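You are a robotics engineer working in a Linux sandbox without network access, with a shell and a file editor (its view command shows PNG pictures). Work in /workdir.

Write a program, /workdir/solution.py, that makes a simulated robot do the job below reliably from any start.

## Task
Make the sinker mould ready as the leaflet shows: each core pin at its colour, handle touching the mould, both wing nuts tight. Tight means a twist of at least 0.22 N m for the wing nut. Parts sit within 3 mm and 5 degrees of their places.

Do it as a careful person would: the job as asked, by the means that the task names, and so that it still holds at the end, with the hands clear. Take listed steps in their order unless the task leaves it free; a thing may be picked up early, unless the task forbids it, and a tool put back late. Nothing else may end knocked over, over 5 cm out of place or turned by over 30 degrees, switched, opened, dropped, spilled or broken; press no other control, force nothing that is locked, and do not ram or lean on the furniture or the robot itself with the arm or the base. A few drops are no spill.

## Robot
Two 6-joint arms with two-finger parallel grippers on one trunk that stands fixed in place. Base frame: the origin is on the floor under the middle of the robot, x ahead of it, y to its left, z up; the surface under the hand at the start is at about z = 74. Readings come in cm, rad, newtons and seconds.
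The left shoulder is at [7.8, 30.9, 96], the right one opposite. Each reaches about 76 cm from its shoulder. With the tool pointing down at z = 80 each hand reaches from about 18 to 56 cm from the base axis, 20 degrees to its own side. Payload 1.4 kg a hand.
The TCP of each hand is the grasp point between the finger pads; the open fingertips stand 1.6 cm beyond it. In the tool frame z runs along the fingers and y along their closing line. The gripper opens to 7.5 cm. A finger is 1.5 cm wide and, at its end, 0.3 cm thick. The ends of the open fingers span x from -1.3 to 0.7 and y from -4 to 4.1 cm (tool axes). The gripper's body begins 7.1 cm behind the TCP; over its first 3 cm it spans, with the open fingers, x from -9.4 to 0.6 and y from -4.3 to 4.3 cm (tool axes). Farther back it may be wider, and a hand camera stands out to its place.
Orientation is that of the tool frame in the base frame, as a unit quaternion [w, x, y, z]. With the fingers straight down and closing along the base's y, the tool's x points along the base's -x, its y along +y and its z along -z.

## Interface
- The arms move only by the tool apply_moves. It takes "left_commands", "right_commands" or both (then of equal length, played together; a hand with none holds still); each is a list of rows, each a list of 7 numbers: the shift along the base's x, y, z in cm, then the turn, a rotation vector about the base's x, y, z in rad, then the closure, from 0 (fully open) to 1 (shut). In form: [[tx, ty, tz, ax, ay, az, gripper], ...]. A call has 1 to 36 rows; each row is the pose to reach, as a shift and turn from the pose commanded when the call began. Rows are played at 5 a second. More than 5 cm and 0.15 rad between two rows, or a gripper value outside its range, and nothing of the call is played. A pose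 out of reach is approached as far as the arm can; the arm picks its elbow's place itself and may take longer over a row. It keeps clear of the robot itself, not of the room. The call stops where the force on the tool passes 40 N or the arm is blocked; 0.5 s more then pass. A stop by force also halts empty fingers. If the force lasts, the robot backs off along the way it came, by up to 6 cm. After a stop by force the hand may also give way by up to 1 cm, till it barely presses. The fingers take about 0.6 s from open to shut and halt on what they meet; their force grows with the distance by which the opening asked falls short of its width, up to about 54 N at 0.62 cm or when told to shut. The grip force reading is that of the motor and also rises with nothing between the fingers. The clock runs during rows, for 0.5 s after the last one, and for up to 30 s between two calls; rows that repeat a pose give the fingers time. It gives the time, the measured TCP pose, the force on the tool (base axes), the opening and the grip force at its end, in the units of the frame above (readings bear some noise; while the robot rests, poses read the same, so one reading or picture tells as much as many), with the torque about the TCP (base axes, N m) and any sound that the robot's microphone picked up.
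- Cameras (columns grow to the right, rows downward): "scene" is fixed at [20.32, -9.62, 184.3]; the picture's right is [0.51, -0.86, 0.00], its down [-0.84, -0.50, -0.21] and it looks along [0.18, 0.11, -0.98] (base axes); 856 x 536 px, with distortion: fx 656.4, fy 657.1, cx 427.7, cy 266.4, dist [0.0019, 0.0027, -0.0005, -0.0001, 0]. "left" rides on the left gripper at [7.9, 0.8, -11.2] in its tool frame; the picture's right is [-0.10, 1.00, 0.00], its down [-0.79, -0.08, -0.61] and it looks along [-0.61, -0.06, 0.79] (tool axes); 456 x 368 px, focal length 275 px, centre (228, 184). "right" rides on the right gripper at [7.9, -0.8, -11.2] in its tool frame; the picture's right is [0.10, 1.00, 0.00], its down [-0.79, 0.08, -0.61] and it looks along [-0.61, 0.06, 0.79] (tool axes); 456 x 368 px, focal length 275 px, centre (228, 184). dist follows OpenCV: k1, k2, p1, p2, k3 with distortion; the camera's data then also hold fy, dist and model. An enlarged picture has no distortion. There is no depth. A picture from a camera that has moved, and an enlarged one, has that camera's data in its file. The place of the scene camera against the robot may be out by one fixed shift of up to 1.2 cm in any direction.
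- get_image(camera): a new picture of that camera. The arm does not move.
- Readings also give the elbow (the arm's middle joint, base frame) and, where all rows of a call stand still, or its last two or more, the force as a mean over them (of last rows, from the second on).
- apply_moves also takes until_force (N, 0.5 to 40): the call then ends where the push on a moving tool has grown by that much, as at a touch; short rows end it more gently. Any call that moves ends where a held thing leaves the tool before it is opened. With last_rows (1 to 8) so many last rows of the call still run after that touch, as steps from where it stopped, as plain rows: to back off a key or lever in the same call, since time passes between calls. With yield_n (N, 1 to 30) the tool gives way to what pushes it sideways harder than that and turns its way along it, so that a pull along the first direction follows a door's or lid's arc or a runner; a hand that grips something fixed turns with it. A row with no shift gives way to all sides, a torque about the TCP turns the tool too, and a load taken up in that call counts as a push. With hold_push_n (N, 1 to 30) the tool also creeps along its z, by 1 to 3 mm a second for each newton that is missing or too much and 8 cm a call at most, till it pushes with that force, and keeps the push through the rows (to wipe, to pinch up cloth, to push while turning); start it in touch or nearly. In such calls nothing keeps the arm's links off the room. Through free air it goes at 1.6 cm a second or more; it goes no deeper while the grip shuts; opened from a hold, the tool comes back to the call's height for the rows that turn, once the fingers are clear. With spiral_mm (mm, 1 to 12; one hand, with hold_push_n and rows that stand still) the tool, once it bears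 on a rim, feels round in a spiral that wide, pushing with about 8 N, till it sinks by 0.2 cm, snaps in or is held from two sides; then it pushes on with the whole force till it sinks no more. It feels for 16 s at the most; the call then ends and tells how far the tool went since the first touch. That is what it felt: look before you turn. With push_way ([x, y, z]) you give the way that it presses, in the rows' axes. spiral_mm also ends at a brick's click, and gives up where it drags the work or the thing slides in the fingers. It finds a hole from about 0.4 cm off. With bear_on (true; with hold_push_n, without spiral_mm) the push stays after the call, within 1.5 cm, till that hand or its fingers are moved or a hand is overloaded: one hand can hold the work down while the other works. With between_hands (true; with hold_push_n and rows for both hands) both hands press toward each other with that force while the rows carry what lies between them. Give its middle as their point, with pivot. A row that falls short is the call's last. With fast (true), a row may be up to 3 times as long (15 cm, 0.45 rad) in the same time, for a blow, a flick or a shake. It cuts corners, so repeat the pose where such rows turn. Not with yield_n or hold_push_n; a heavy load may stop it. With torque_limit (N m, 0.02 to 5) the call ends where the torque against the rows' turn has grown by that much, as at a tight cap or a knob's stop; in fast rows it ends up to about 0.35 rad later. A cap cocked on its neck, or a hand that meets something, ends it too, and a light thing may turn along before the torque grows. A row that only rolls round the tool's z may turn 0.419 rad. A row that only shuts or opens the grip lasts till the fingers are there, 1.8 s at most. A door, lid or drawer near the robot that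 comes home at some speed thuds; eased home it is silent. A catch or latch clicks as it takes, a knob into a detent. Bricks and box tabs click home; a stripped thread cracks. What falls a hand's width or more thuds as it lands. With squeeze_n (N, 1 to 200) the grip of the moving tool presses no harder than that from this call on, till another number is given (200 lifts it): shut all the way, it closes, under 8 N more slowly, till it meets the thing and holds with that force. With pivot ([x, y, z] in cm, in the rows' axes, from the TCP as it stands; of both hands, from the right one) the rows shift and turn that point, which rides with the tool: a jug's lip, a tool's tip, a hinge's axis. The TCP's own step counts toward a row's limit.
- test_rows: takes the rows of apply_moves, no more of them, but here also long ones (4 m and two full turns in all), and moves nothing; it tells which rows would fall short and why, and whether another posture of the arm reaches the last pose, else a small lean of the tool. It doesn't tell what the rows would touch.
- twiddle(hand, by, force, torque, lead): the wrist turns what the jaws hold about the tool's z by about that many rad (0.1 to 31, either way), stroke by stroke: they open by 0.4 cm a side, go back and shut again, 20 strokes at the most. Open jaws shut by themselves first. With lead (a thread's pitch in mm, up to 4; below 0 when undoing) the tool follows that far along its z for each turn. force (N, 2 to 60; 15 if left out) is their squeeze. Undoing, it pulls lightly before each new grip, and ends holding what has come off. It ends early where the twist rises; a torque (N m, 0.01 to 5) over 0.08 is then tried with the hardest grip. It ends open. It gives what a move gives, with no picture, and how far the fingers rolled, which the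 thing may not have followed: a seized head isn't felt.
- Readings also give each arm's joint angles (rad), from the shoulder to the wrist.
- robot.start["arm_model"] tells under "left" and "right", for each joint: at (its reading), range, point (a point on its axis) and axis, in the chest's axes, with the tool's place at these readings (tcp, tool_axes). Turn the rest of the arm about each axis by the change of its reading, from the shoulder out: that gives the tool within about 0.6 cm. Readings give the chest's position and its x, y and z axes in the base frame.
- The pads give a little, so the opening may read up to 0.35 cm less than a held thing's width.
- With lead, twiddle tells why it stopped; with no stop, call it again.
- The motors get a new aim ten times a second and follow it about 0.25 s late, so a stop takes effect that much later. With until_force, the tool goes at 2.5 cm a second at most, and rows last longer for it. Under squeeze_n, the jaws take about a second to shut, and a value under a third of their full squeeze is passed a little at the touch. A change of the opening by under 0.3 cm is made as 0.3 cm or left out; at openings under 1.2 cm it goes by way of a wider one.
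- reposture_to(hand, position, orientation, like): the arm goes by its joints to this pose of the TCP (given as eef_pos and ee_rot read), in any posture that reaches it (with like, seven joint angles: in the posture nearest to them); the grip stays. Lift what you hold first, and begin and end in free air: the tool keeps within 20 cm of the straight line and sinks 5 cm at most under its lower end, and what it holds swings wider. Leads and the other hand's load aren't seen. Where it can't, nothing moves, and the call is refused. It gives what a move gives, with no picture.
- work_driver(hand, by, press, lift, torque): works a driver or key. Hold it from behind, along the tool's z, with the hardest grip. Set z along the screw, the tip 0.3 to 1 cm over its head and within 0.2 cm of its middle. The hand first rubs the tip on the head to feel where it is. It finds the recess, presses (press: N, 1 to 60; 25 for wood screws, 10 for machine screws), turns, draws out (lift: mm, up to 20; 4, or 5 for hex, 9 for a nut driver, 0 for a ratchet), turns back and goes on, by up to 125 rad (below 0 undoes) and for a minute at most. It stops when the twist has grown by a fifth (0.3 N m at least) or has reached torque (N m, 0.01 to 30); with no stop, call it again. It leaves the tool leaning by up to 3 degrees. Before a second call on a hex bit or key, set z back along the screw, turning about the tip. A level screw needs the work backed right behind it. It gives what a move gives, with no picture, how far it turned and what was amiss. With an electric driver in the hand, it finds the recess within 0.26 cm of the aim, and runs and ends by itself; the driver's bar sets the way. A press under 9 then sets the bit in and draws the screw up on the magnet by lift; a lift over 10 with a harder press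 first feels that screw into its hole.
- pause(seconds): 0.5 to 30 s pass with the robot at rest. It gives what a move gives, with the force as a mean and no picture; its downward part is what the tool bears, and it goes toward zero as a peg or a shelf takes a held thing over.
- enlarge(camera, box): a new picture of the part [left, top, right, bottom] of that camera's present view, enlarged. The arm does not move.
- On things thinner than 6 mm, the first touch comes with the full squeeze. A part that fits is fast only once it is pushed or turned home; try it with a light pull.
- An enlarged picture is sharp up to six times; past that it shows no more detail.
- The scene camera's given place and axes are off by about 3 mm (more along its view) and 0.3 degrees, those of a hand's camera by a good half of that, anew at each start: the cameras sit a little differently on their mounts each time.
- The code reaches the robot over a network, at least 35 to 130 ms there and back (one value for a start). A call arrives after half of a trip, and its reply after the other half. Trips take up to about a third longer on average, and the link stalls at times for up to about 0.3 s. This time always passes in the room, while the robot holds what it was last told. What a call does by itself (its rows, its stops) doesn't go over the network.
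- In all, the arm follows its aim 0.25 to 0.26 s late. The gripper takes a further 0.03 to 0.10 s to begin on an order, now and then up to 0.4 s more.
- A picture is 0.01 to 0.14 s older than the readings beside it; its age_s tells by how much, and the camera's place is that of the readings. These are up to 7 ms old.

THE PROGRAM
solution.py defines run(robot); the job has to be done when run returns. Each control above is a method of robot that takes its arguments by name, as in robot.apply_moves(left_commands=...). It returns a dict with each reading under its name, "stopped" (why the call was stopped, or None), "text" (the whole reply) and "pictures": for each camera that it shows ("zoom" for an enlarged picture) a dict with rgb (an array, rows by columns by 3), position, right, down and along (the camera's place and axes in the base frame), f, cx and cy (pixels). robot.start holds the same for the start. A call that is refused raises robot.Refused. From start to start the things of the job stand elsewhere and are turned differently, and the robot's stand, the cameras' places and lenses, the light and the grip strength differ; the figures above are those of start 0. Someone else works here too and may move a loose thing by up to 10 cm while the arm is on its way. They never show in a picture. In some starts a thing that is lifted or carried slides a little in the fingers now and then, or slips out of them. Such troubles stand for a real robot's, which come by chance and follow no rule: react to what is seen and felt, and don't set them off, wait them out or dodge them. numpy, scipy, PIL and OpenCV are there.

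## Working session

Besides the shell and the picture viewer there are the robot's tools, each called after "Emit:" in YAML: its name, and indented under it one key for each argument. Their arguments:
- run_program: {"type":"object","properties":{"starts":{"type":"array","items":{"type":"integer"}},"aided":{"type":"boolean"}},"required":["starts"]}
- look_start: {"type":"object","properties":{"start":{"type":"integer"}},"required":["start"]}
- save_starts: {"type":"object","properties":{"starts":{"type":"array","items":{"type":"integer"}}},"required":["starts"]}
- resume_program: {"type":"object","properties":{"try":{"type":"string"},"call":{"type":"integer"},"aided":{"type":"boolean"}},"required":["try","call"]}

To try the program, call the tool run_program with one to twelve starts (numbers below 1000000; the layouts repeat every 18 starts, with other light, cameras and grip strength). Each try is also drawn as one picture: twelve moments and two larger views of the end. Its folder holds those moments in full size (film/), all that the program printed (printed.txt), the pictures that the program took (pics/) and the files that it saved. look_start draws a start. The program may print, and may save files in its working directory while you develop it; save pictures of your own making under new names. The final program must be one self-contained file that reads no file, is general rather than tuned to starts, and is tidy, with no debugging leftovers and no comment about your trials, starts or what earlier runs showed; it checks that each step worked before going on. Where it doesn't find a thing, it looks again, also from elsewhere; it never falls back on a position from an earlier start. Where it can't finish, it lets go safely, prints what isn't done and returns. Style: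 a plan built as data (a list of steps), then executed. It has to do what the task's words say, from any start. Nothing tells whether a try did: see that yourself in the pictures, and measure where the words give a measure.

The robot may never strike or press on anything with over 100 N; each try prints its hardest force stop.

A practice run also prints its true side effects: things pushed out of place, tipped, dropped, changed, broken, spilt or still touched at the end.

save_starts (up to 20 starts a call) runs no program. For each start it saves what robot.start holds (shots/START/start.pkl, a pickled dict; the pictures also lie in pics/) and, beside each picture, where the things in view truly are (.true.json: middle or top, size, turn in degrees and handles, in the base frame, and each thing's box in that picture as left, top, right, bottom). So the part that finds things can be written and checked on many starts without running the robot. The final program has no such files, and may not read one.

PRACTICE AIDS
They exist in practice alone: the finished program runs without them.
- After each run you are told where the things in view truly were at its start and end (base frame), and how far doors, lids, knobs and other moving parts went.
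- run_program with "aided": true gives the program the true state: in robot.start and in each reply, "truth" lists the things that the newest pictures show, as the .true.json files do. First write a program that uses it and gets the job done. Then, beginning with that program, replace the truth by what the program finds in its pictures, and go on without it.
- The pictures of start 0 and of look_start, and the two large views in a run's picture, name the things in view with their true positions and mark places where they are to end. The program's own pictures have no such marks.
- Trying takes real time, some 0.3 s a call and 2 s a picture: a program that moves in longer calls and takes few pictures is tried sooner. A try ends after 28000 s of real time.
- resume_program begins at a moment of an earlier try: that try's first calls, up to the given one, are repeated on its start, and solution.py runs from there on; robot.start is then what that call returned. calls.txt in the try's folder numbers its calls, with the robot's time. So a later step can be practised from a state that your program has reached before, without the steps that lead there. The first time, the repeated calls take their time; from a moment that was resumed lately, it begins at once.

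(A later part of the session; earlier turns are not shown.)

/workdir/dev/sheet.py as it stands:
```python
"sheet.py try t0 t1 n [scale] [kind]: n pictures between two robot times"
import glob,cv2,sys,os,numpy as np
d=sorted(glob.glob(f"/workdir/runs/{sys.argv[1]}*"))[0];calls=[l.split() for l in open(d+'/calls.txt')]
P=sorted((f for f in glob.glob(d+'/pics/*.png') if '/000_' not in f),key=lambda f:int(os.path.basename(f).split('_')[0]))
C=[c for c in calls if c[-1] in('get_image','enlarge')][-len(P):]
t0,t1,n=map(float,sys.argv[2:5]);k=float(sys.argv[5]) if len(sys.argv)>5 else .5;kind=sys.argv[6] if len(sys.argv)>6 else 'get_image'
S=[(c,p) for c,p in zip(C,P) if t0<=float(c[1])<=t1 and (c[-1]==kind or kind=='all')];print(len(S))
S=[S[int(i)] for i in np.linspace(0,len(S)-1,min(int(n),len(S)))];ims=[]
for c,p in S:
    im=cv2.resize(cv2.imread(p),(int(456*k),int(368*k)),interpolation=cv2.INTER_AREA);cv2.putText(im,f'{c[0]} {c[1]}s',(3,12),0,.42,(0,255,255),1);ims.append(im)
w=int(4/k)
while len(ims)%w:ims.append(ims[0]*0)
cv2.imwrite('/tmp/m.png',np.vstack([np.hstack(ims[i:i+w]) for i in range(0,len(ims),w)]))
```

View /tmp/a.png

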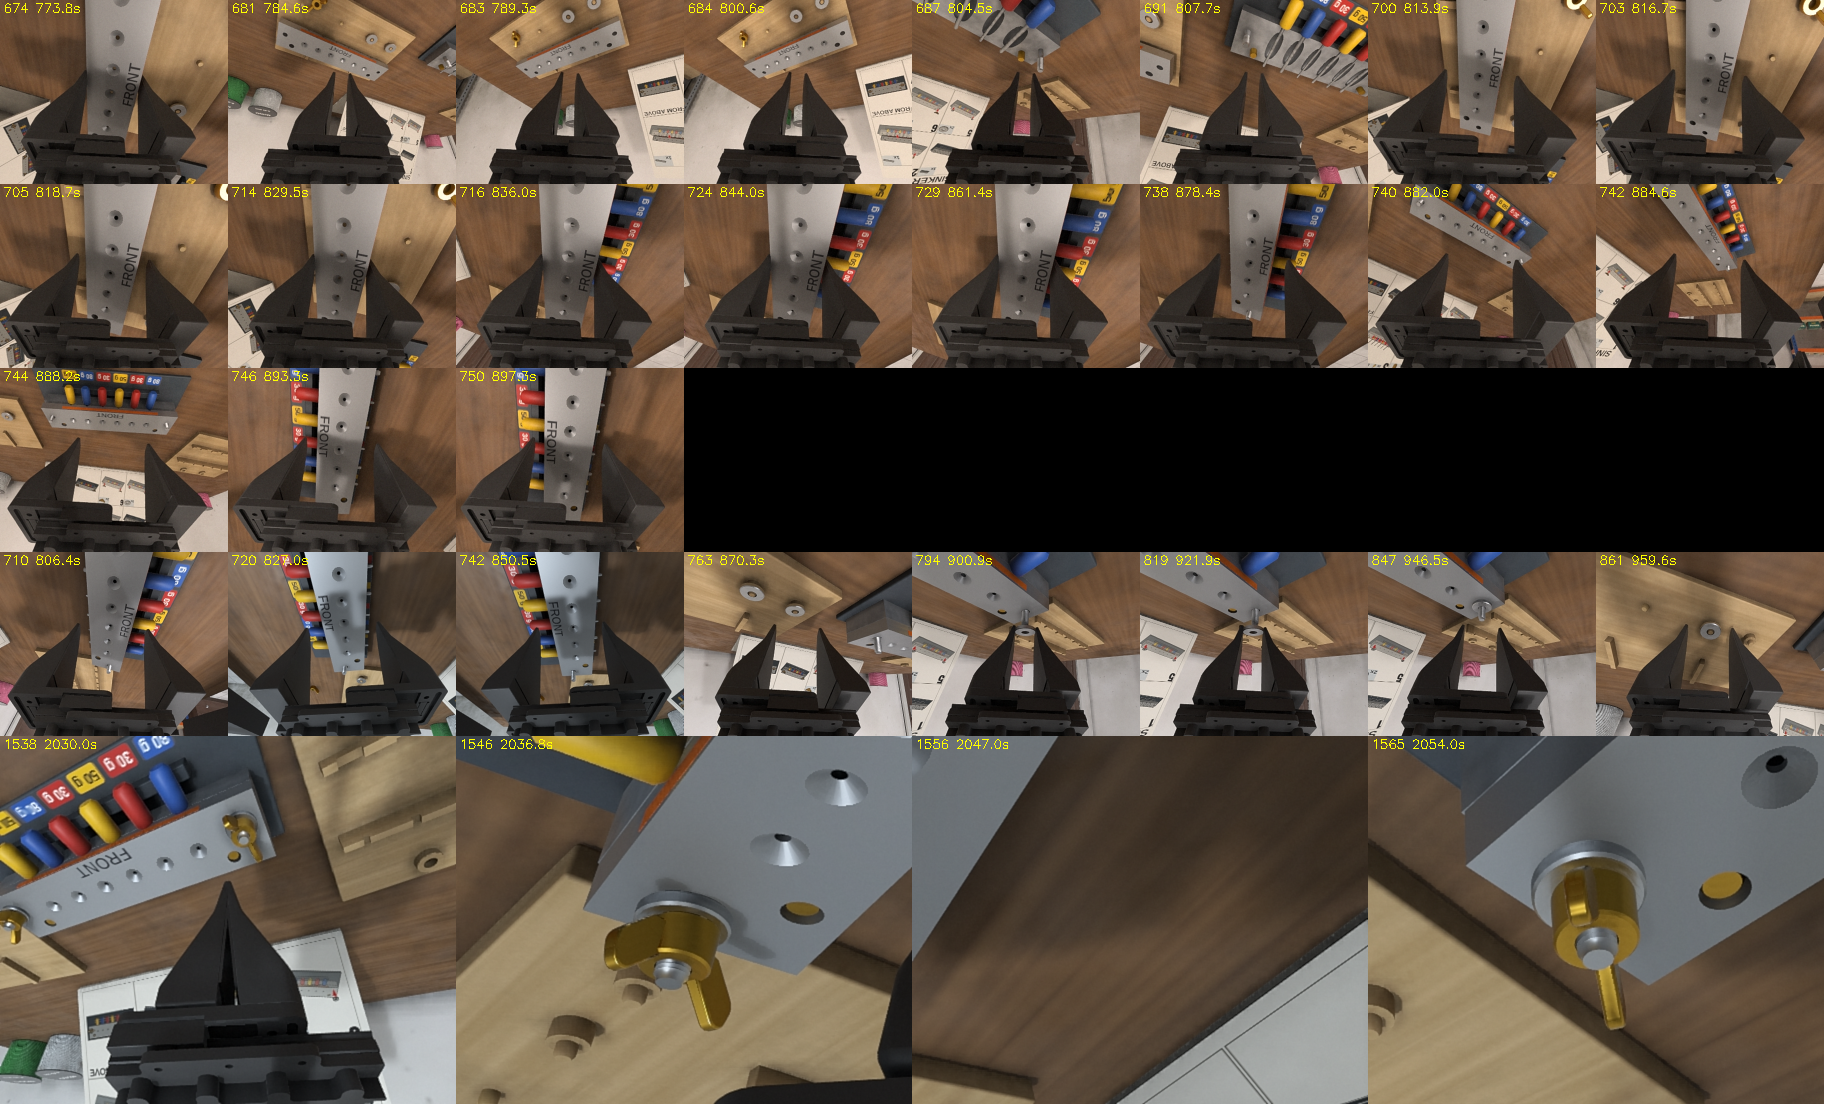

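View /tmp/b.png

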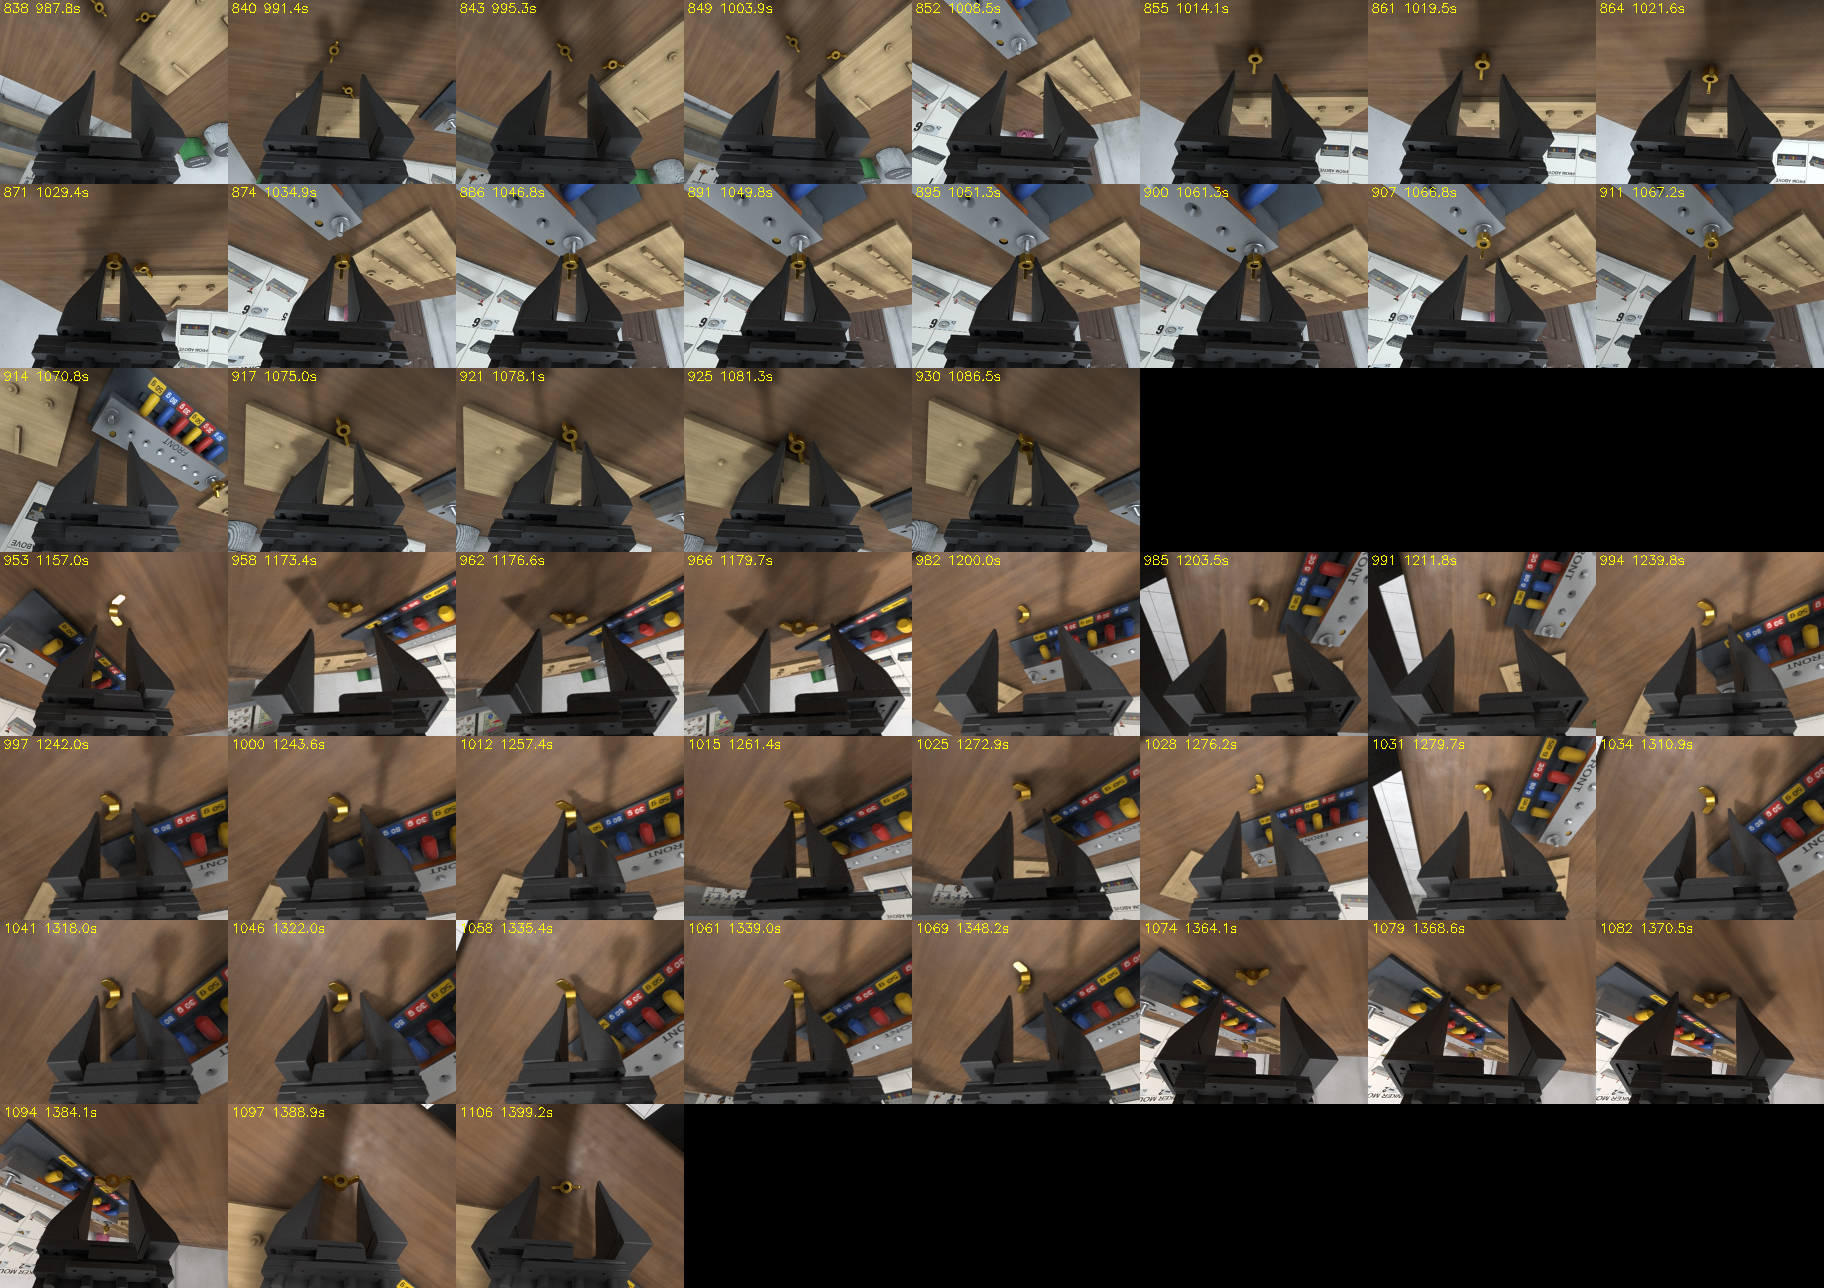

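Emit:
run_program:
  starts: [228,229,230,231,232,233,404,409,413,417,421,428]
  aided: false

```text
start 228: the program ran to its end; ended at 2060 s after 1476 calls; force stops 0; side effects: none; picture: runs/064_start228/film.png
truly, at the start (base frame, cm): sinker mould middle [55.6, -0.5, 77.1], turned -90.0 degrees; blue core pin middle [55.9, 33.2, 76.8], turned -86.0 degrees; red core pin middle [55.7, 36.8, 76.8], turned -86.0 degrees; yellow core pin middle [55.4, 40.4, 76.8], turned -86.0 degrees; red core pin middle [56.7, 22.4, 76.8], turned -86.0 degrees; blue core pin middle [56.2, 29.6, 76.8], turned -86.0 degrees; yellow core pin middle [56.4, 26.0, 76.8], turned -86.0 degrees; brass dowel middle [64.3, 36.0, 76.6], turned 94.0 degrees; brass dowel middle [65.5, -5.5, 75.4], turned 73.0 degrees; mould top middle [60.1, -34.2, 76.9], turned -86.0 degrees; thick washer middle [50.4, -24.8, 76.1], turned 94.0 degrees; thick washer middle [50.8, -29.8, 76.1], turned 94.0 degrees; wing nut middle [45.9, -36.3, 75.3], turned 19.0 degrees; wing nut middle [51.9, -39.6, 76.2], turned 70.0 degrees; clamp board middle [55.6, -34.5, 75.2], turned -86.0 degrees; pin board middle [57.4, 31.5, 75.5], turned -86.0 degrees
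truly, at the end (base frame, cm): sinker mould middle [54.4, 0.3, 77.1], turned -95.0 degrees; blue core pin middle [55.9, 7.7, 77.0], turned -95.0 degrees; red core pin middle [55.7, 4.7, 77.0], turned -95.0 degrees; yellow core pin middle [54.6, -7.2, 77.0], turned -95.0 degrees; red core pin middle [55.2, -1.2, 77.0], turned -95.0 degrees; blue core pin middle [54.9, -4.2, 77.0], turned -95.0 degrees; yellow core pin middle [55.4, 1.8, 77.0], turned -95.0 degrees; brass dowel middle [58.9, 9.8, 76.8], turned 29.0 degrees; brass dowel middle [57.3, -9.7, 76.8], turned 29.0 degrees; mould top middle [56.6, 0.2, 77.7], turned -95.0 degrees; thick washer middle [56.8, 11.5, 78.6], turned 129.0 degrees; thick washer middle [54.9, -11.2, 78.6], turned 146.0 degrees; wing nut middle [55.0, -11.2, 79.8], turned 72.0 degrees; wing nut middle [56.8, 11.5, 79.8], turned 23.0 degrees; clamp board middle [55.6, -34.5, 75.2], turned -86.0 degrees; pin board middle [57.3, 31.5, 75.5], turned -86.0 degrees
The mould is ready.

start 229: the program ran to its end; ended at 2335 s after 1797 calls; force stops 0; side effects: none; picture: runs/064_start229/film.png
truly, at the start (base frame, cm): sinker mould middle [61.6, -11.3, 77.1], turned -88.0 degrees; blue core pin middle [59.8, 21.9, 76.8], turned -89.0 degrees; red core pin middle [59.7, 25.5, 76.8], turned -89.0 degrees; yellow core pin middle [59.6, 29.1, 76.8], turned -89.0 degrees; red core pin middle [60.0, 11.1, 76.8], turned -89.0 degrees; blue core pin middle [59.8, 18.3, 76.8], turned -89.0 degrees; yellow core pin middle [59.9, 14.7, 76.8], turned -89.0 degrees; brass dowel middle [68.2, 24.3, 76.6], turned 91.0 degrees; brass dowel middle [47.3, 14.0, 75.4], turned -101.0 degrees; mould top middle [65.7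, -42.8, 76.9], turned -91.0 degrees; thick washer middle [56.9, -32.6, 76.1], turned 89.0 degrees; thick washer middle [56.8, -37.6, 76.1], turned 89.0 degrees; wing nut middle [48.8, -41.7, 75.0], turned -166.0 degrees; wing nut middle [52.8, -55.3, 76.2], turned -88.0 degrees; clamp board middle [61.2, -42.7, 75.2], turned -91.0 degrees
truly, at the end (base frame, cm): sinker mould middle [60.2, -10.9, 77.1], turned -89.0 degrees; blue core pin middle [61.1, -15.4, 77.0], turned -89.0 degrees; red core pin middle [61.0, -6.4, 77.0], turned -89.0 degrees; yellow core pin middle [61.1, -18.4, 77.0], turned -89.0 degrees; red core pin middle [61.0, -12.4, 77.0], turned -89.0 degrees; blue core pin middle [60.9, -3.4, 77.0], turned -89.0 degrees; yellow core pin middle [61.0, -9.4, 77.0], turned -89.0 degrees; brass dowel middle [64.0, -20.7, 76.8], turned 34.0 degrees; brass dowel middle [63.7, -1.1, 76.8], turned -126.0 degrees; mould top middle [62.2, -10.9, 77.7], turned -89.0 degrees; thick washer middle [61.8, -22.3, 78.6], turned 61.0 degrees; thick washer middle [61.5, 0.5, 78.6], turned 116.0 degrees; wing nut middle [61.6, 0.5, 79.8], turned -179.0 degrees; wing nut middle [61.8, -22.3, 79.8], turned -30.0 degrees; clamp board middle [59.8, -42.8, 75.2], turned -89.0 degrees
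The mould is ready.

start 230: the program ran to its end; ended at 1902 s after 1434 calls; force stops 0; side effects: none; picture: runs/064_start230/film.png
truly, at the start (base frame, cm): sinker mould middle [48.4, -4.5, 77.1], turned -85.0 degrees; blue core pin middle [46.8, 25.4, 76.8], turned -89.0 degrees; red core pin middle [46.7, 29.0, 76.8], turned -89.0 degrees; yellow core pin middle [46.7, 32.6, 76.8], turned -89.0 degrees; red core pin middle [47.0, 14.6, 76.8], turned -89.0 degrees; blue core pin middle [46.9, 21.8, 76.8], turned -89.0 degrees; yellow core pin middle [47.0, 18.2, 76.8], turned -89.0 degrees; brass dowel middle [55.3, 27.7, 76.6], turned 91.0 degrees; brass dowel middle [37.2, 3.1, 75.4], turned 25.0 degrees; mould top middle [55.9, -36.2, 76.9], turned -89.0 degrees; thick washer middle [46.7, -26.3, 76.1], turned 91.0 degrees; thick washer middle [46.8, -31.3, 76.1], turned 91.0 degrees; wing nut middle [45.3, -35.9, 76.2], turned 48.0 degrees; wing nut middle [49.8, -50.7, 75.0], turned -167.0 degrees; pin board middle [48.2, 23.6, 75.5], turned -89.0 degrees; clamp board middle [51.4, -36.2, 75.2], turned -89.0 degrees
truly, at the end (base frame, cm): sinker mould middle [46.9, -4.2, 77.1], turned -89.0 degrees; blue core pin middle [47.6, 3.2, 77.0], turned -89.0 degrees; red core pin middle [47.6, 0.2, 77.0], turned -89.0 degrees; yellow core pin middle [47.8, -11.8, 77.0], turned -89.0 degrees; red core pin middle [47.7, -5.8, 77.0], turned -89.0 degrees; blue core pin middle [47.7, -8.8, 77.0], turned -89.0 degrees; yellow core pin middle [47.7, -2.8, 77.0], turned -89.0 degrees; brass dowel middle [50.4, 5.6, 76.8], turned 102.0 degrees; brass dowel middle [50.7, -14.0, 76.8], turned -11.0 degrees; mould top middle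 [49.0, -4.3, 77.7], turned -89.0 degrees; thick washer middle [48.2, 7.3, 78.6], turned 119.0 degrees; thick washer middle [48.5, -15.6, 78.6], turned 48.0 degrees; wing nut middle [48.2, 7.2, 79.8], turned -1.0 degrees; wing nut middle [48.5, -15.6, 79.8], turned 24.0 degrees; clamp board middle [51.4, -36.2, 75.2], turned -89.0 degrees; pin board middle [48.2, 23.6, 75.5], turned -89.0 degrees
The mould is ready.

start 231: the program ran to its end; ended at 2570 s after 1733 calls; force stops 0; side effects: none; picture: runs/064_start231/film.png
truly, at the start (base frame, cm): sinker mould middle [55.1, 1.2, 77.1], turned -92.0 degrees; blue core pin middle [54.6, 34.9, 76.8], turned -113.0 degrees; red core pin middle [56.0, 38.2, 76.8], turned -113.0 degrees; yellow core pin middle [57.4, 41.5, 76.8], turned -113.0 degrees; red core pin middle [50.4, 24.9, 76.8], turned -113.0 degrees; blue core pin middle [53.2, 31.5, 76.8], turned -113.0 degrees; yellow core pin middle [51.8, 28.2, 76.8], turned -113.0 degrees; brass dowel middle [63.3, 33.6, 76.6], turned 67.0 degrees; brass dowel middle [41.1, 14.3, 75.4], turned -88.0 degrees; mould top middle [63.5, -28.5, 76.9], turned -89.0 degrees; thick washer middle [54.3, -18.7, 76.1], turned 91.0 degrees; thick washer middle [54.4, -23.7, 76.1], turned 91.0 degrees; wing nut middle [47.9, -26.3, 74.9], turned 81.0 degrees; wing nut middle [51.7, -47.7, 75.0], turned 60.0 degrees; clamp board middle [59.0, -28.6, 75.2], turned -89.0 degrees; pin board middle [55.1, 32.7, 75.5], turned -113.0 degrees
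truly, at the end (base frame, cm): sinker mould middle [56.4, 0.7, 77.1], turned -91.0 degrees; blue core pin middle [57.2, -3.8, 77.0], turned -91.0 degrees; red core pin middle [57.3, -0.8, 77.0], turned -91.0 degrees; yellow core pin middle [57.2, -6.8, 77.0], turned -91.0 degrees; red core pin middle [57.4, 5.2, 77.0], turned -91.0 degrees; blue core pin middle [57.4, 8.2, 77.0], turned -90.0 degrees; yellow core pin middle [57.4, 2.2, 77.0], turned -91.0 degrees; brass dowel middle [60.1, -9.1, 76.8], turned 11.0 degrees; brass dowel middle [60.3, 10.4, 76.8], turned -58.0 degrees; mould top middle [58.6, 0.7, 77.7], turned -91.0 degrees; thick washer middle [58.0, 12.0, 78.6], turned 118.0 degrees; thick washer middle [57.8, -10.7, 78.6], turned 75.0 degrees; wing nut middle [57.8, -10.7, 79.8], turned -134.0 degrees; wing nut middle [58.1, 12.1, 79.8], turned 23.0 degrees; pin board middle [55.1, 32.7, 75.5], turned -113.0 degrees; clamp board middle [59.0, -28.6, 75.2], turned -89.0 degrees
mould in its place: the mould could not be found
last look: not as it should be: blue pin in groove 1
blue pin in groove 1: the nut over it is screwed on
blue pin in groove 1: the nut over it is screwed on
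blue pin in groove 1: the nut over it is screwed on
blue pin in groove 1: the nut over it is screwed on
blue pin in groove 1: the nut over it is screwed on
blue pin in groove 1: the nut over it is screwed on
blue pin in groove 1: the nut over it is screwed on
Not done: blue pin in groove 1

start 232: the program ran to its end; ended at 2096 s after 1601 calls; force stops 0; side effects: none; picture: runs/064_start232/film.png
truly, at the start (base frame, cm): sinker mould middle [44.6, 1.4, 77.1], turned -93.0 degrees; blue core pin middle [46.7, 33.2, 76.8], turned -97.0 degrees; red core pin middle [47.1, 36.8, 76.8], turned -97.0 degrees; yellow core pin middle [47.5, 40.4, 76.8], turned -97.0 degrees; red core pin middle [45.4, 22.5, 76.8], turned -97.0 degrees; blue core pin middle [46.2, 29.6, 76.8], turned -97.0 degrees; yellow core pin middle [45.8, 26.1, 76.8], turned -97.0 degrees; brass dowel middle [55.4, 34.4, 76.6], turned 83.0 degrees; brass dowel middle [57.0, -2.6, 75.4], turned 12.0 degrees; mould top middle [55.1, -34.9, 76.9], turned -109.0 degrees; thick washer middle [49.9, -22.5, 76.1], turned 71.0 degrees; thick washer middle [48.2, -27.2, 76.1], turned 71.0 degrees; wing nut middle [40.6, -29.1, 74.8], turned -104.0 degrees; wing nut middle [38.5, -37.2, 74.8], turned 87.0 degrees; pin board middle [47.7, 31.3, 75.5], turned -97.0 degrees; clamp board middle [50.9, -33.4, 75.2], turned -109.0 degrees
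truly, at the end (base frame, cm): sinker mould middle [44.6, 1.3, 77.1], turned -93.0 degrees; blue core pin middle [45.2, -3.2, 77.0], turned -93.0 degrees; red core pin middle [45.3, -0.2, 77.0], turned -93.0 degrees; yellow core pin middle [45.0, -6.2, 77.0], turned -93.0 degrees; red core pin middle [45.6, 5.8, 77.0], turned -93.0 degrees; blue core pin middle [45.8, 8.8, 77.0], turned -93.0 degrees; yellow core pin middle [45.5, 2.8, 77.0], turned -93.0 degrees; brass dowel middle [48.8, 11.0, 76.8], turned 62.0 degrees; brass dowel middle [47.8, -8.6, 76.8], turned 51.0 degrees; mould top middle [46.6, 1.2, 77.7], turned -93.0 degrees; thick washer middle [46.7, 12.6, 78.6], turned 103.0 degrees; thick washer middle [45.5, -10.1, 78.6], turned 28.0 degrees; wing nut middle [45.5, -10.1, 79.8], turned -51.0 degrees; wing nut middle [46.7, 12.6, 79.8], turned 115.0 degrees; pin board middle [47.7, 31.3, 75.5], turned -97.0 degrees; clamp board middle [50.9, -33.4, 75.2], turned -109.0 degrees
The mould is ready.

start 233: the program ran to its end; ended at 1861 s after 1432 calls; force stops 0; side effects: none; picture: runs/064_start233/film.png
truly, at the start (base frame, cm): sinker mould middle [45.5, 6.1, 77.1], turned -92.0 degrees; blue core pin middle [49.9, 39.7, 76.8], turned -83.0 degrees; red core pin middle [49.5, 43.3, 76.8], turned -83.0 degrees; yellow core pin middle [49.0, 46.9, 76.8], turned -83.0 degrees; red core pin middle [51.3, 29.0, 76.8], turned -83.0 degrees; blue core pin middle [50.4, 36.2, 76.8], turned -83.0 degrees; yellow core pin middle [50.8, 32.6, 76.8], turned -83.0 degrees; brass dowel middle [58.1, 43.0, 76.6], turned 97.0 degrees; brass dowel middle [67.7, 31.2, 75.4], turned -142.0 degrees; mould top middle [53.6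, -27.3, 76.9], turned -94.0 degrees; thick washer middle [45.4, -16.6, 76.1], turned 86.0 degrees; thick washer middle [45.0, -21.6, 76.1], turned 86.0 degrees; wing nut middle [39.1, -26.8, 75.0], turned 50.0 degrees; wing nut middle [38.1, -39.8, 74.9], turned -66.0 degrees; pin board middle [51.4, 38.1, 75.5], turned -83.0 degrees; clamp board middle [49.1, -26.9, 75.2], turned -94.0 degrees
truly, at the end (base frame, cm): sinker mould middle [45.5, 6.1, 77.1], turned -92.0 degrees; blue core pin middle [46.1, 1.5, 77.0], turned -92.0 degrees; red core pin middle [46.2, 4.5, 77.0], turned -92.0 degrees; yellow core pin middle [46.3, 7.5, 77.0], turned -92.0 degrees; red core pin middle [46.4, 10.5, 77.0], turned -91.0 degrees; blue core pin middle [46.5, 13.5, 77.0], turned -92.0 degrees; yellow core pin middle [46.0, -1.5, 77.0], turned -92.0 degrees; brass dowel middle [49.4, 15.8, 76.8], turned 99.0 degrees; brass dowel middle [48.9, -3.8, 76.8], turned 168.0 degrees; mould top middle [47.6, 6.0, 77.7], turned -92.0 degrees; thick washer middle [47.2, 17.4, 78.6], turned 117.0 degrees; thick washer middle [46.6, -5.4, 78.6], turned 88.0 degrees; wing nut middle [47.3, 17.4, 79.8], turned 34.0 degrees; wing nut middle [46.6, -5.4, 79.8], turned 180.0 degrees; pin board middle [51.4, 38.1, 75.5], turned -83.0 degrees; clamp board middle [49.1, -26.9, 75.2], turned -94.0 degrees
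The mould is ready.

start 404: the program ran to its end; ended at 2224 s after 1637 calls; force stops 1, the hardest at 40 N; side effects: none; picture: runs/064_start404/film.png
truly, at the start (base frame, cm): sinker mould middle [54.5, 4.6, 77.1], turned -93.0 degrees; blue core pin middle [53.5, 39.2, 76.8], turned -88.0 degrees; red core pin middle [53.4, 42.8, 76.8], turned -88.0 degrees; yellow core pin middle [53.3, 46.4, 76.8], turned -88.0 degrees; red core pin middle [53.8, 28.4, 76.8], turned -88.0 degrees; blue core pin middle [53.6, 35.6, 76.8], turned -88.0 degrees; yellow core pin middle [53.7, 32.0, 76.8], turned -88.0 degrees; brass dowel middle [61.9, 41.6, 76.6], turned 92.0 degrees; brass dowel middle [64.6, 9.2, 75.4], turned -52.0 degrees; mould top middle [56.2, -27.7, 76.9], turned -65.0 degrees; thick washer middle [43.7, -22.5, 76.1], turned 115.0 degrees; thick washer middle [45.9, -27.0, 76.1], turned 115.0 degrees; wing nut middle [47.5, -32.9, 76.2], turned -54.0 degrees; wing nut middle [52.3, -47.2, 74.8], turned -170.0 degrees; clamp board middle [52.1, -29.6, 75.2], turned -65.0 degrees; pin board middle [54.8, 37.4, 75.5], turned -88.0 degrees
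truly, at the end (base frame, cm): sinker mould middle [54.1, 5.5, 77.1], turned -90.0 degrees; blue core pin middle [54.8, 13.0, 77.0], turned -90.0 degrees; red core pin middle [54.9, 4.0, 77.0], turned -90.0 degrees; yellow core pin middle [55.0, -2.0, 77.0], turned -90.0 degrees; red core pin middle [54.9, 10.0, 77.0], turned -90.0 degrees; blue core pin middle [55.0, 1.0, 77.0], turned -90.0 degrees; yellow core pin middle [54.9, 7.0, 77.0], turned -90.0 degrees; brass dowel middle [57.7, 15.3, 76.8], turned 102.0 degrees; brass dowel middle [57.8, -4.3, 76.8], turned -78.0 degrees; mould top middle [56.1, 5.6, 77.7], turned -90.0 degrees; thick washer middle [55.5, 16.8, 78.6], turned 164.0 degrees; thick washer middle [55.7, -5.9, 78.6], turned 61.0 degrees; wing nut middle [55.6, 16.9, 79.8], turned 27.0 degrees; wing nut middle [55.7, -5.9, 79.8], turned -67.0 degrees; pin board middle [54.8, 37.4, 75.5], turned -88.0 degrees; clamp board middle [52.1, -29.6, 75.2], turned -65.0 degrees
top on the mould: stopped in row 8 (right hand): the held thing left the tool; the commanded pose is now the measured one
top on the mould: stopped in row 9 (right hand): the held thing left the tool; the commanded pose is now the measured one
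The mould is ready.

start 409: the program ran to its end; ended at 4100 s after 2596 calls; force stops 1, the hardest at 40 N; side effects: none; picture: runs/064_start409/film.png
truly, at the start (base frame, cm): sinker mould middle [61.6, -11.3, 77.1], turned -88.0 degrees; blue core pin middle [59.8, 21.9, 76.8], turned -89.0 degrees; red core pin middle [59.7, 25.5, 76.8], turned -89.0 degrees; yellow core pin middle [59.6, 29.1, 76.8], turned -89.0 degrees; red core pin middle [60.0, 11.1, 76.8], turned -89.0 degrees; blue core pin middle [59.8, 18.3, 76.8], turned -89.0 degrees; yellow core pin middle [59.9, 14.7, 76.8], turned -89.0 degrees; brass dowel middle [68.2, 24.3, 76.6], turned 91.0 degrees; brass dowel middle [47.3, 14.0, 75.4], turned -101.0 degrees; mould top middle [65.7, -42.8, 76.9], turned -91.0 degrees; thick washer middle [56.9, -32.6, 76.1], turned 89.0 degrees; thick washer middle [56.8, -37.6, 76.1], turned 89.0 degrees; wing nut middle [48.8, -41.7, 75.0], turned -166.0 degrees; wing nut middle [52.8, -55.3, 76.2], turned -88.0 degrees; clamp board middle [61.2, -42.7, 75.2], turned -91.0 degrees; pin board middle [61.1, 20.1, 75.5], turned -89.0 degrees
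truly, at the end (base frame, cm): sinker mould middle [58.3, -8.7, 77.1], turned -106.0 degrees; blue core pin middle [57.8, -13.2, 77.0], turned -107.0 degrees; red core pin middle [60.4, -4.6, 77.0], turned -107.0 degrees; yellow core pin middle [59.6, -7.5, 77.0], turned -106.0 degrees; red core pin middle [58.7, -10.4, 77.0], turned -106.0 degrees; blue core pin middle [61.3, -1.8, 77.0], turned -107.0 degrees; yellow core pin middle [56.9, -16.1, 77.0], turned -107.0 degrees; brass dowel middle [64.7, -0.4, 76.8], turned -165.0 degrees; mould top middle [60.3, -9.3, 77.7], turned -107.0 degrees; thick washer middle [63.0, 1.8, 78.6], turned 94.0 degrees; thick washer middle [56.5, -20.0, 78.6], turned 86.0 degrees; wing nut middle [63.0, 1.8, 79.8], turned 160.0 degrees; wing nut middle [56.6, -20.0, 79.8], turned -45.0 degrees; clamp board middle [60.2, -43.0, 75.2], turned -88.0 degrees
mould in its place: the mould could not be found
last look: not as it should be: blue pin in groove 1; red pin in groove 2; yellow pin in groove 3; red pin in groove 4; blue pin in groove 5; top on the mould; left nut tight; right nut tight
blue pin in groove 1: stopped in row 7 (right hand): the force on the tool passed its limit at 40 N (the readings are from after the stop); the commanded pose is now the measured one
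blue pin in groove 1: neither arm can bring the blue pin to its place
blue pin in groove 1: the mould could not be found
blue pin in groove 1: neither arm can bring the blue pin to its place
blue pin in groove 1: the mould could not be found
blue pin in groove 1: neither arm can bring the blue pin to its place
blue pin in groove 1: neither arm can bring the blue pin to its place
Not done: blue pin in groove 1; red pin in groove 2; yellow pin in groove 3; red pin in groove 4; blue pin in groove 5; top on the mould; left nut on its stud; right nut on its stud; left nut tight; right nut tight

start 413: the program ran to its end; ended at 1906 s after 1494 calls; force stops 0; side effects: none; picture: runs/064_start413/film.png
truly, at the start (base frame, cm): sinker mould middle [45.5, 6.1, 77.1], turned -92.0 degrees; blue core pin middle [49.9, 39.7, 76.8], turned -83.0 degrees; red core pin middle [49.5, 43.3, 76.8], turned -83.0 degrees; yellow core pin middle [49.0, 46.9, 76.8], turned -83.0 degrees; red core pin middle [51.3, 29.0, 76.8], turned -83.0 degrees; blue core pin middle [50.4, 36.2, 76.8], turned -83.0 degrees; yellow core pin middle [50.8, 32.6, 76.8], turned -83.0 degrees; brass dowel middle [58.1, 43.0, 76.6], turned 97.0 degrees; brass dowel middle [67.7, 31.2, 75.4], turned -142.0 degrees; mould top middle [53.6, -27.3, 76.9], turned -94.0 degrees; thick washer middle [45.4, -16.6, 76.1], turned 86.0 degrees; thick washer middle [45.0, -21.6, 76.1], turned 86.0 degrees; wing nut middle [39.1, -26.8, 75.0], turned 50.0 degrees; wing nut middle [38.1, -39.8, 74.9], turned -66.0 degrees; pin board middle [51.4, 38.1, 75.5], turned -83.0 degrees; clamp board middle [49.1, -26.9, 75.2], turned -94.0 degrees
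truly, at the end (base frame, cm): sinker mould middle [45.4, 6.1, 77.1], turned -92.0 degrees; blue core pin middle [46.1, 1.6, 77.0], turned -92.0 degrees; red core pin middle [46.4, 10.6, 77.0], turned -91.0 degrees; yellow core pin middle [46.3, 7.6, 77.0], turned -91.0 degrees; red core pin middle [46.2, 4.6, 77.0], turned -91.0 degrees; blue core pin middle [46.4, 13.6, 77.0], turned -91.0 degrees; yellow core pin middle [46.0, -1.4, 77.0], turned -92.0 degrees; brass dowel middle [48.9, -3.8, 76.8], turned -170.0 degrees; mould top middle [47.6, 6.1, 77.7], turned -92.0 degrees; thick washer middle [47.2, 17.4, 78.6], turned 119.0 degrees; thick washer middle [46.6, -5.4, 78.6], turned 88.0 degrees; wing nut middle [47.3, 17.4, 79.8], turned 35.0 degrees; wing nut middle [46.6, -5.4, 79.8], turned 43.0 degrees; pin board middle [51.4, 38.1, 75.5], turned -83.0 degrees; clamp board middle [49.1, -26.9, 75.2], turned -95.0 degrees
right nut on its stud: the nut is not where it was
The mould is ready.

start 417: the program ran to its end; ended at 1827 s after 1415 calls; force stops 0; side effects: none; picture: runs/064_start417/film.png
truly, at the start (base frame, cm): sinker mould middle [44.0, -5.6, 77.1], turned -92.0 degrees; blue core pin middle [47.9, 30.2, 76.8], turned -95.0 degrees; red core pin middle [48.3, 33.8, 76.8], turned -95.0 degrees; yellow core pin middle [48.6, 37.4, 76.8], turned -95.0 degrees; red core pin middle [46.9, 19.5, 76.8], turned -95.0 degrees; blue core pin middle [47.6, 26.6, 76.8], turned -95.0 degrees; yellow core pin middle [47.3, 23.0, 76.8], turned -95.0 degrees; brass dowel middle [56.6, 31.6, 76.6], turned 85.0 degrees; brass dowel middle [60.7, 5.6, 75.4], turned 153.0 degrees; mould top middle [58.2, -38.5, 76.9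], turned -99.0 degrees; thick washer middle [50.9, -27.2, 76.1], turned 81.0 degrees; thick washer middle [50.1, -32.1, 76.1], turned 81.0 degrees; wing nut middle [36.3, -36.3, 75.0], turned -153.0 degrees; wing nut middle [45.7, -51.4, 75.3], turned 81.0 degrees; pin board middle [49.1, 28.3, 75.5], turned -95.0 degrees; clamp board middle [53.7, -37.8, 75.2], turned -99.0 degrees
truly, at the end (base frame, cm): sinker mould middle [44.0, -5.7, 77.1], turned -92.0 degrees; blue core pin middle [45.1, 1.8, 77.0], turned -93.0 degrees; red core pin middle [44.8, -7.2, 77.0], turned -93.0 degrees; yellow core pin middle [44.5, -13.2, 77.0], turned -93.0 degrees; red core pin middle [45.0, -1.2, 77.0], turned -92.0 degrees; blue core pin middle [44.6, -10.2, 77.0], turned -92.0 degrees; yellow core pin middle [44.9, -4.2, 77.0], turned -92.0 degrees; brass dowel middle [48.2, 4.0, 76.8], turned 76.0 degrees; brass dowel middle [47.3, -15.6, 76.8], turned 121.0 degrees; mould top middle [46.2, -5.7, 77.7], turned -92.0 degrees; thick washer middle [45.0, -17.1, 78.6], turned 57.0 degrees; thick washer middle [46.0, 5.6, 78.6], turned 117.0 degrees; wing nut middle [45.0, -17.1, 79.8], turned 177.0 degrees; wing nut middle [46.0, 5.7, 79.8], turned -168.0 degrees; clamp board middle [53.7, -37.8, 75.2], turned -99.0 degrees; pin board middle [49.1, 28.3, 75.5], turned -95.0 degrees
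The mould is ready.

start 421: the program ran to its end; ended at 1956 s after 1425 calls; force stops 0; side effects: none; picture: runs/064_start421/film.png
truly, at the start (base frame, cm): sinker mould middle [49.8, -0.6, 77.1], turned -83.0 degrees; blue core pin middle [57.3, 35.3, 76.8], turned -94.0 degrees; red core pin middle [57.5, 38.9, 76.8], turned -94.0 degrees; yellow core pin middle [57.8, 42.5, 76.8], turned -94.0 degrees; red core pin middle [56.6, 24.6, 76.8], turned -94.0 degrees; blue core pin middle [57.1, 31.7, 76.8], turned -94.0 degrees; yellow core pin middle [56.8, 28.2, 76.8], turned -94.0 degrees; brass dowel middle [65.9, 36.9, 76.6], turned 86.0 degrees; brass dowel middle [62.4, 45.1, 76.6], turned -152.0 degrees; mould top middle [61.6, -33.3, 76.9], turned -86.0 degrees; thick washer middle [51.9, -23.9, 76.1], turned 94.0 degrees; thick washer middle [52.3, -28.9, 76.1], turned 94.0 degrees; wing nut middle [42.9, -33.9, 75.0], turned -44.0 degrees; wing nut middle [51.7, -41.3, 76.2], turned 143.0 degrees; pin board middle [58.5, 33.4, 75.5], turned -94.0 degrees; clamp board middle [57.1, -33.6, 75.2], turned -86.0 degrees
truly, at the end (base frame, cm): sinker mould middle [49.7, -0.4, 77.1], turned -87.0 degrees; blue core pin middle [50.8, -4.9, 77.0], turned -87.0 degrees; red core pin middle [50.3, 4.1, 77.0], turned -87.0 degrees; yellow core pin middle [50.9, -7.9, 77.0], turned -87.0 degrees; red core pin middle [50.7, -1.9, 77.0], turned -87.0 degrees; blue core pin middle [50.1, 7.1, 77.0], turned -87.0 degrees; yellow core pin middle [50.5, 1.1, 77.0], turned -87.0 degrees; brass dowel middle [54.0, -10.0, 76.8], turned 37.0 degrees; mould top middle [51.8, -0.3, 77.7], turned -87.0 degrees; thick washer middle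 [50.5, 11.0, 78.6], turned 140.0 degrees; thick washer middle [51.8, -11.7, 78.6], turned 105.0 degrees; wing nut middle [51.9, -11.7, 79.8], turned -44.0 degrees; wing nut middle [50.5, 11.1, 79.8], turned -166.0 degrees; clamp board middle [57.1, -33.6, 75.2], turned -86.0 degrees; pin board middle [58.5, 33.4, 75.5], turned -94.0 degrees
The mould is ready.

start 428: the program ran to its end; ended at 1991 s after 1568 calls; force stops 0; side effects: none; picture: runs/064_start428/film.png
truly, at the start (base frame, cm): sinker mould middle [48.4, -4.5, 77.1], turned -85.0 degrees; blue core pin middle [46.8, 25.4, 76.8], turned -89.0 degrees; red core pin middle [46.7, 29.0, 76.8], turned -89.0 degrees; yellow core pin middle [46.7, 32.6, 76.8], turned -89.0 degrees; red core pin middle [47.0, 14.6, 76.8], turned -89.0 degrees; blue core pin middle [46.9, 21.8, 76.8], turned -89.0 degrees; yellow core pin middle [47.0, 18.2, 76.8], turned -89.0 degrees; brass dowel middle [55.3, 27.7, 76.6], turned 91.0 degrees; brass dowel middle [37.2, 3.1, 75.4], turned 25.0 degrees; mould top middle [55.9, -36.2, 76.9], turned -89.0 degrees; thick washer middle [46.7, -26.3, 76.1], turned 91.0 degrees; thick washer middle [46.8, -31.3, 76.1], turned 91.0 degrees; wing nut middle [45.3, -35.9, 76.2], turned 48.0 degrees; wing nut middle [49.8, -50.7, 75.0], turned -167.0 degrees; pin board middle [48.2, 23.6, 75.5], turned -89.0 degrees; clamp board middle [51.4, -36.2, 75.2], turned -89.0 degrees
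truly, at the end (base frame, cm): sinker mould middle [46.9, -4.3, 77.1], turned -89.0 degrees; blue core pin middle [47.7, 3.1, 77.0], turned -89.0 degrees; red core pin middle [47.8, -5.8, 77.0], turned -89.0 degrees; yellow core pin middle [47.9, -11.8, 77.0], turned -89.0 degrees; red core pin middle [47.7, 0.1, 77.0], turned -89.0 degrees; blue core pin middle [47.9, -8.9, 77.0], turned -89.0 degrees; yellow core pin middle [47.8, -2.8, 77.0], turned -89.0 degrees; brass dowel middle [50.5, 5.5, 76.8], turned 95.0 degrees; brass dowel middle [50.7, -14.1, 76.8], turned -10.0 degrees; mould top middle [49.1, -4.4, 77.7], turned -89.0 degrees; thick washer middle [48.2, 7.0, 78.6], turned 122.0 degrees; thick washer middle [48.5, -15.7, 78.6], turned 45.0 degrees; wing nut middle [48.3, 7.1, 79.8], turned -3.0 degrees; wing nut middle [48.5, -15.7, 79.8], turned -55.0 degrees; clamp board middle [51.4, -36.2, 75.2], turned -89.0 degrees; pin board middle [48.1, 23.6, 75.5], turned -89.0 degrees
The mould is ready.
```

```bash
cd /workdir/dev; cmp ../solution.py good_063.py && echo same; python sheet.py 064_start231 2020 2330 48; cp /tmp/m.png /tmp/a.png; python sheet.py 064_start409 2150 2500 48; cp /tmp/m.png /tmp/b.png
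```

```text
same
46
64
```

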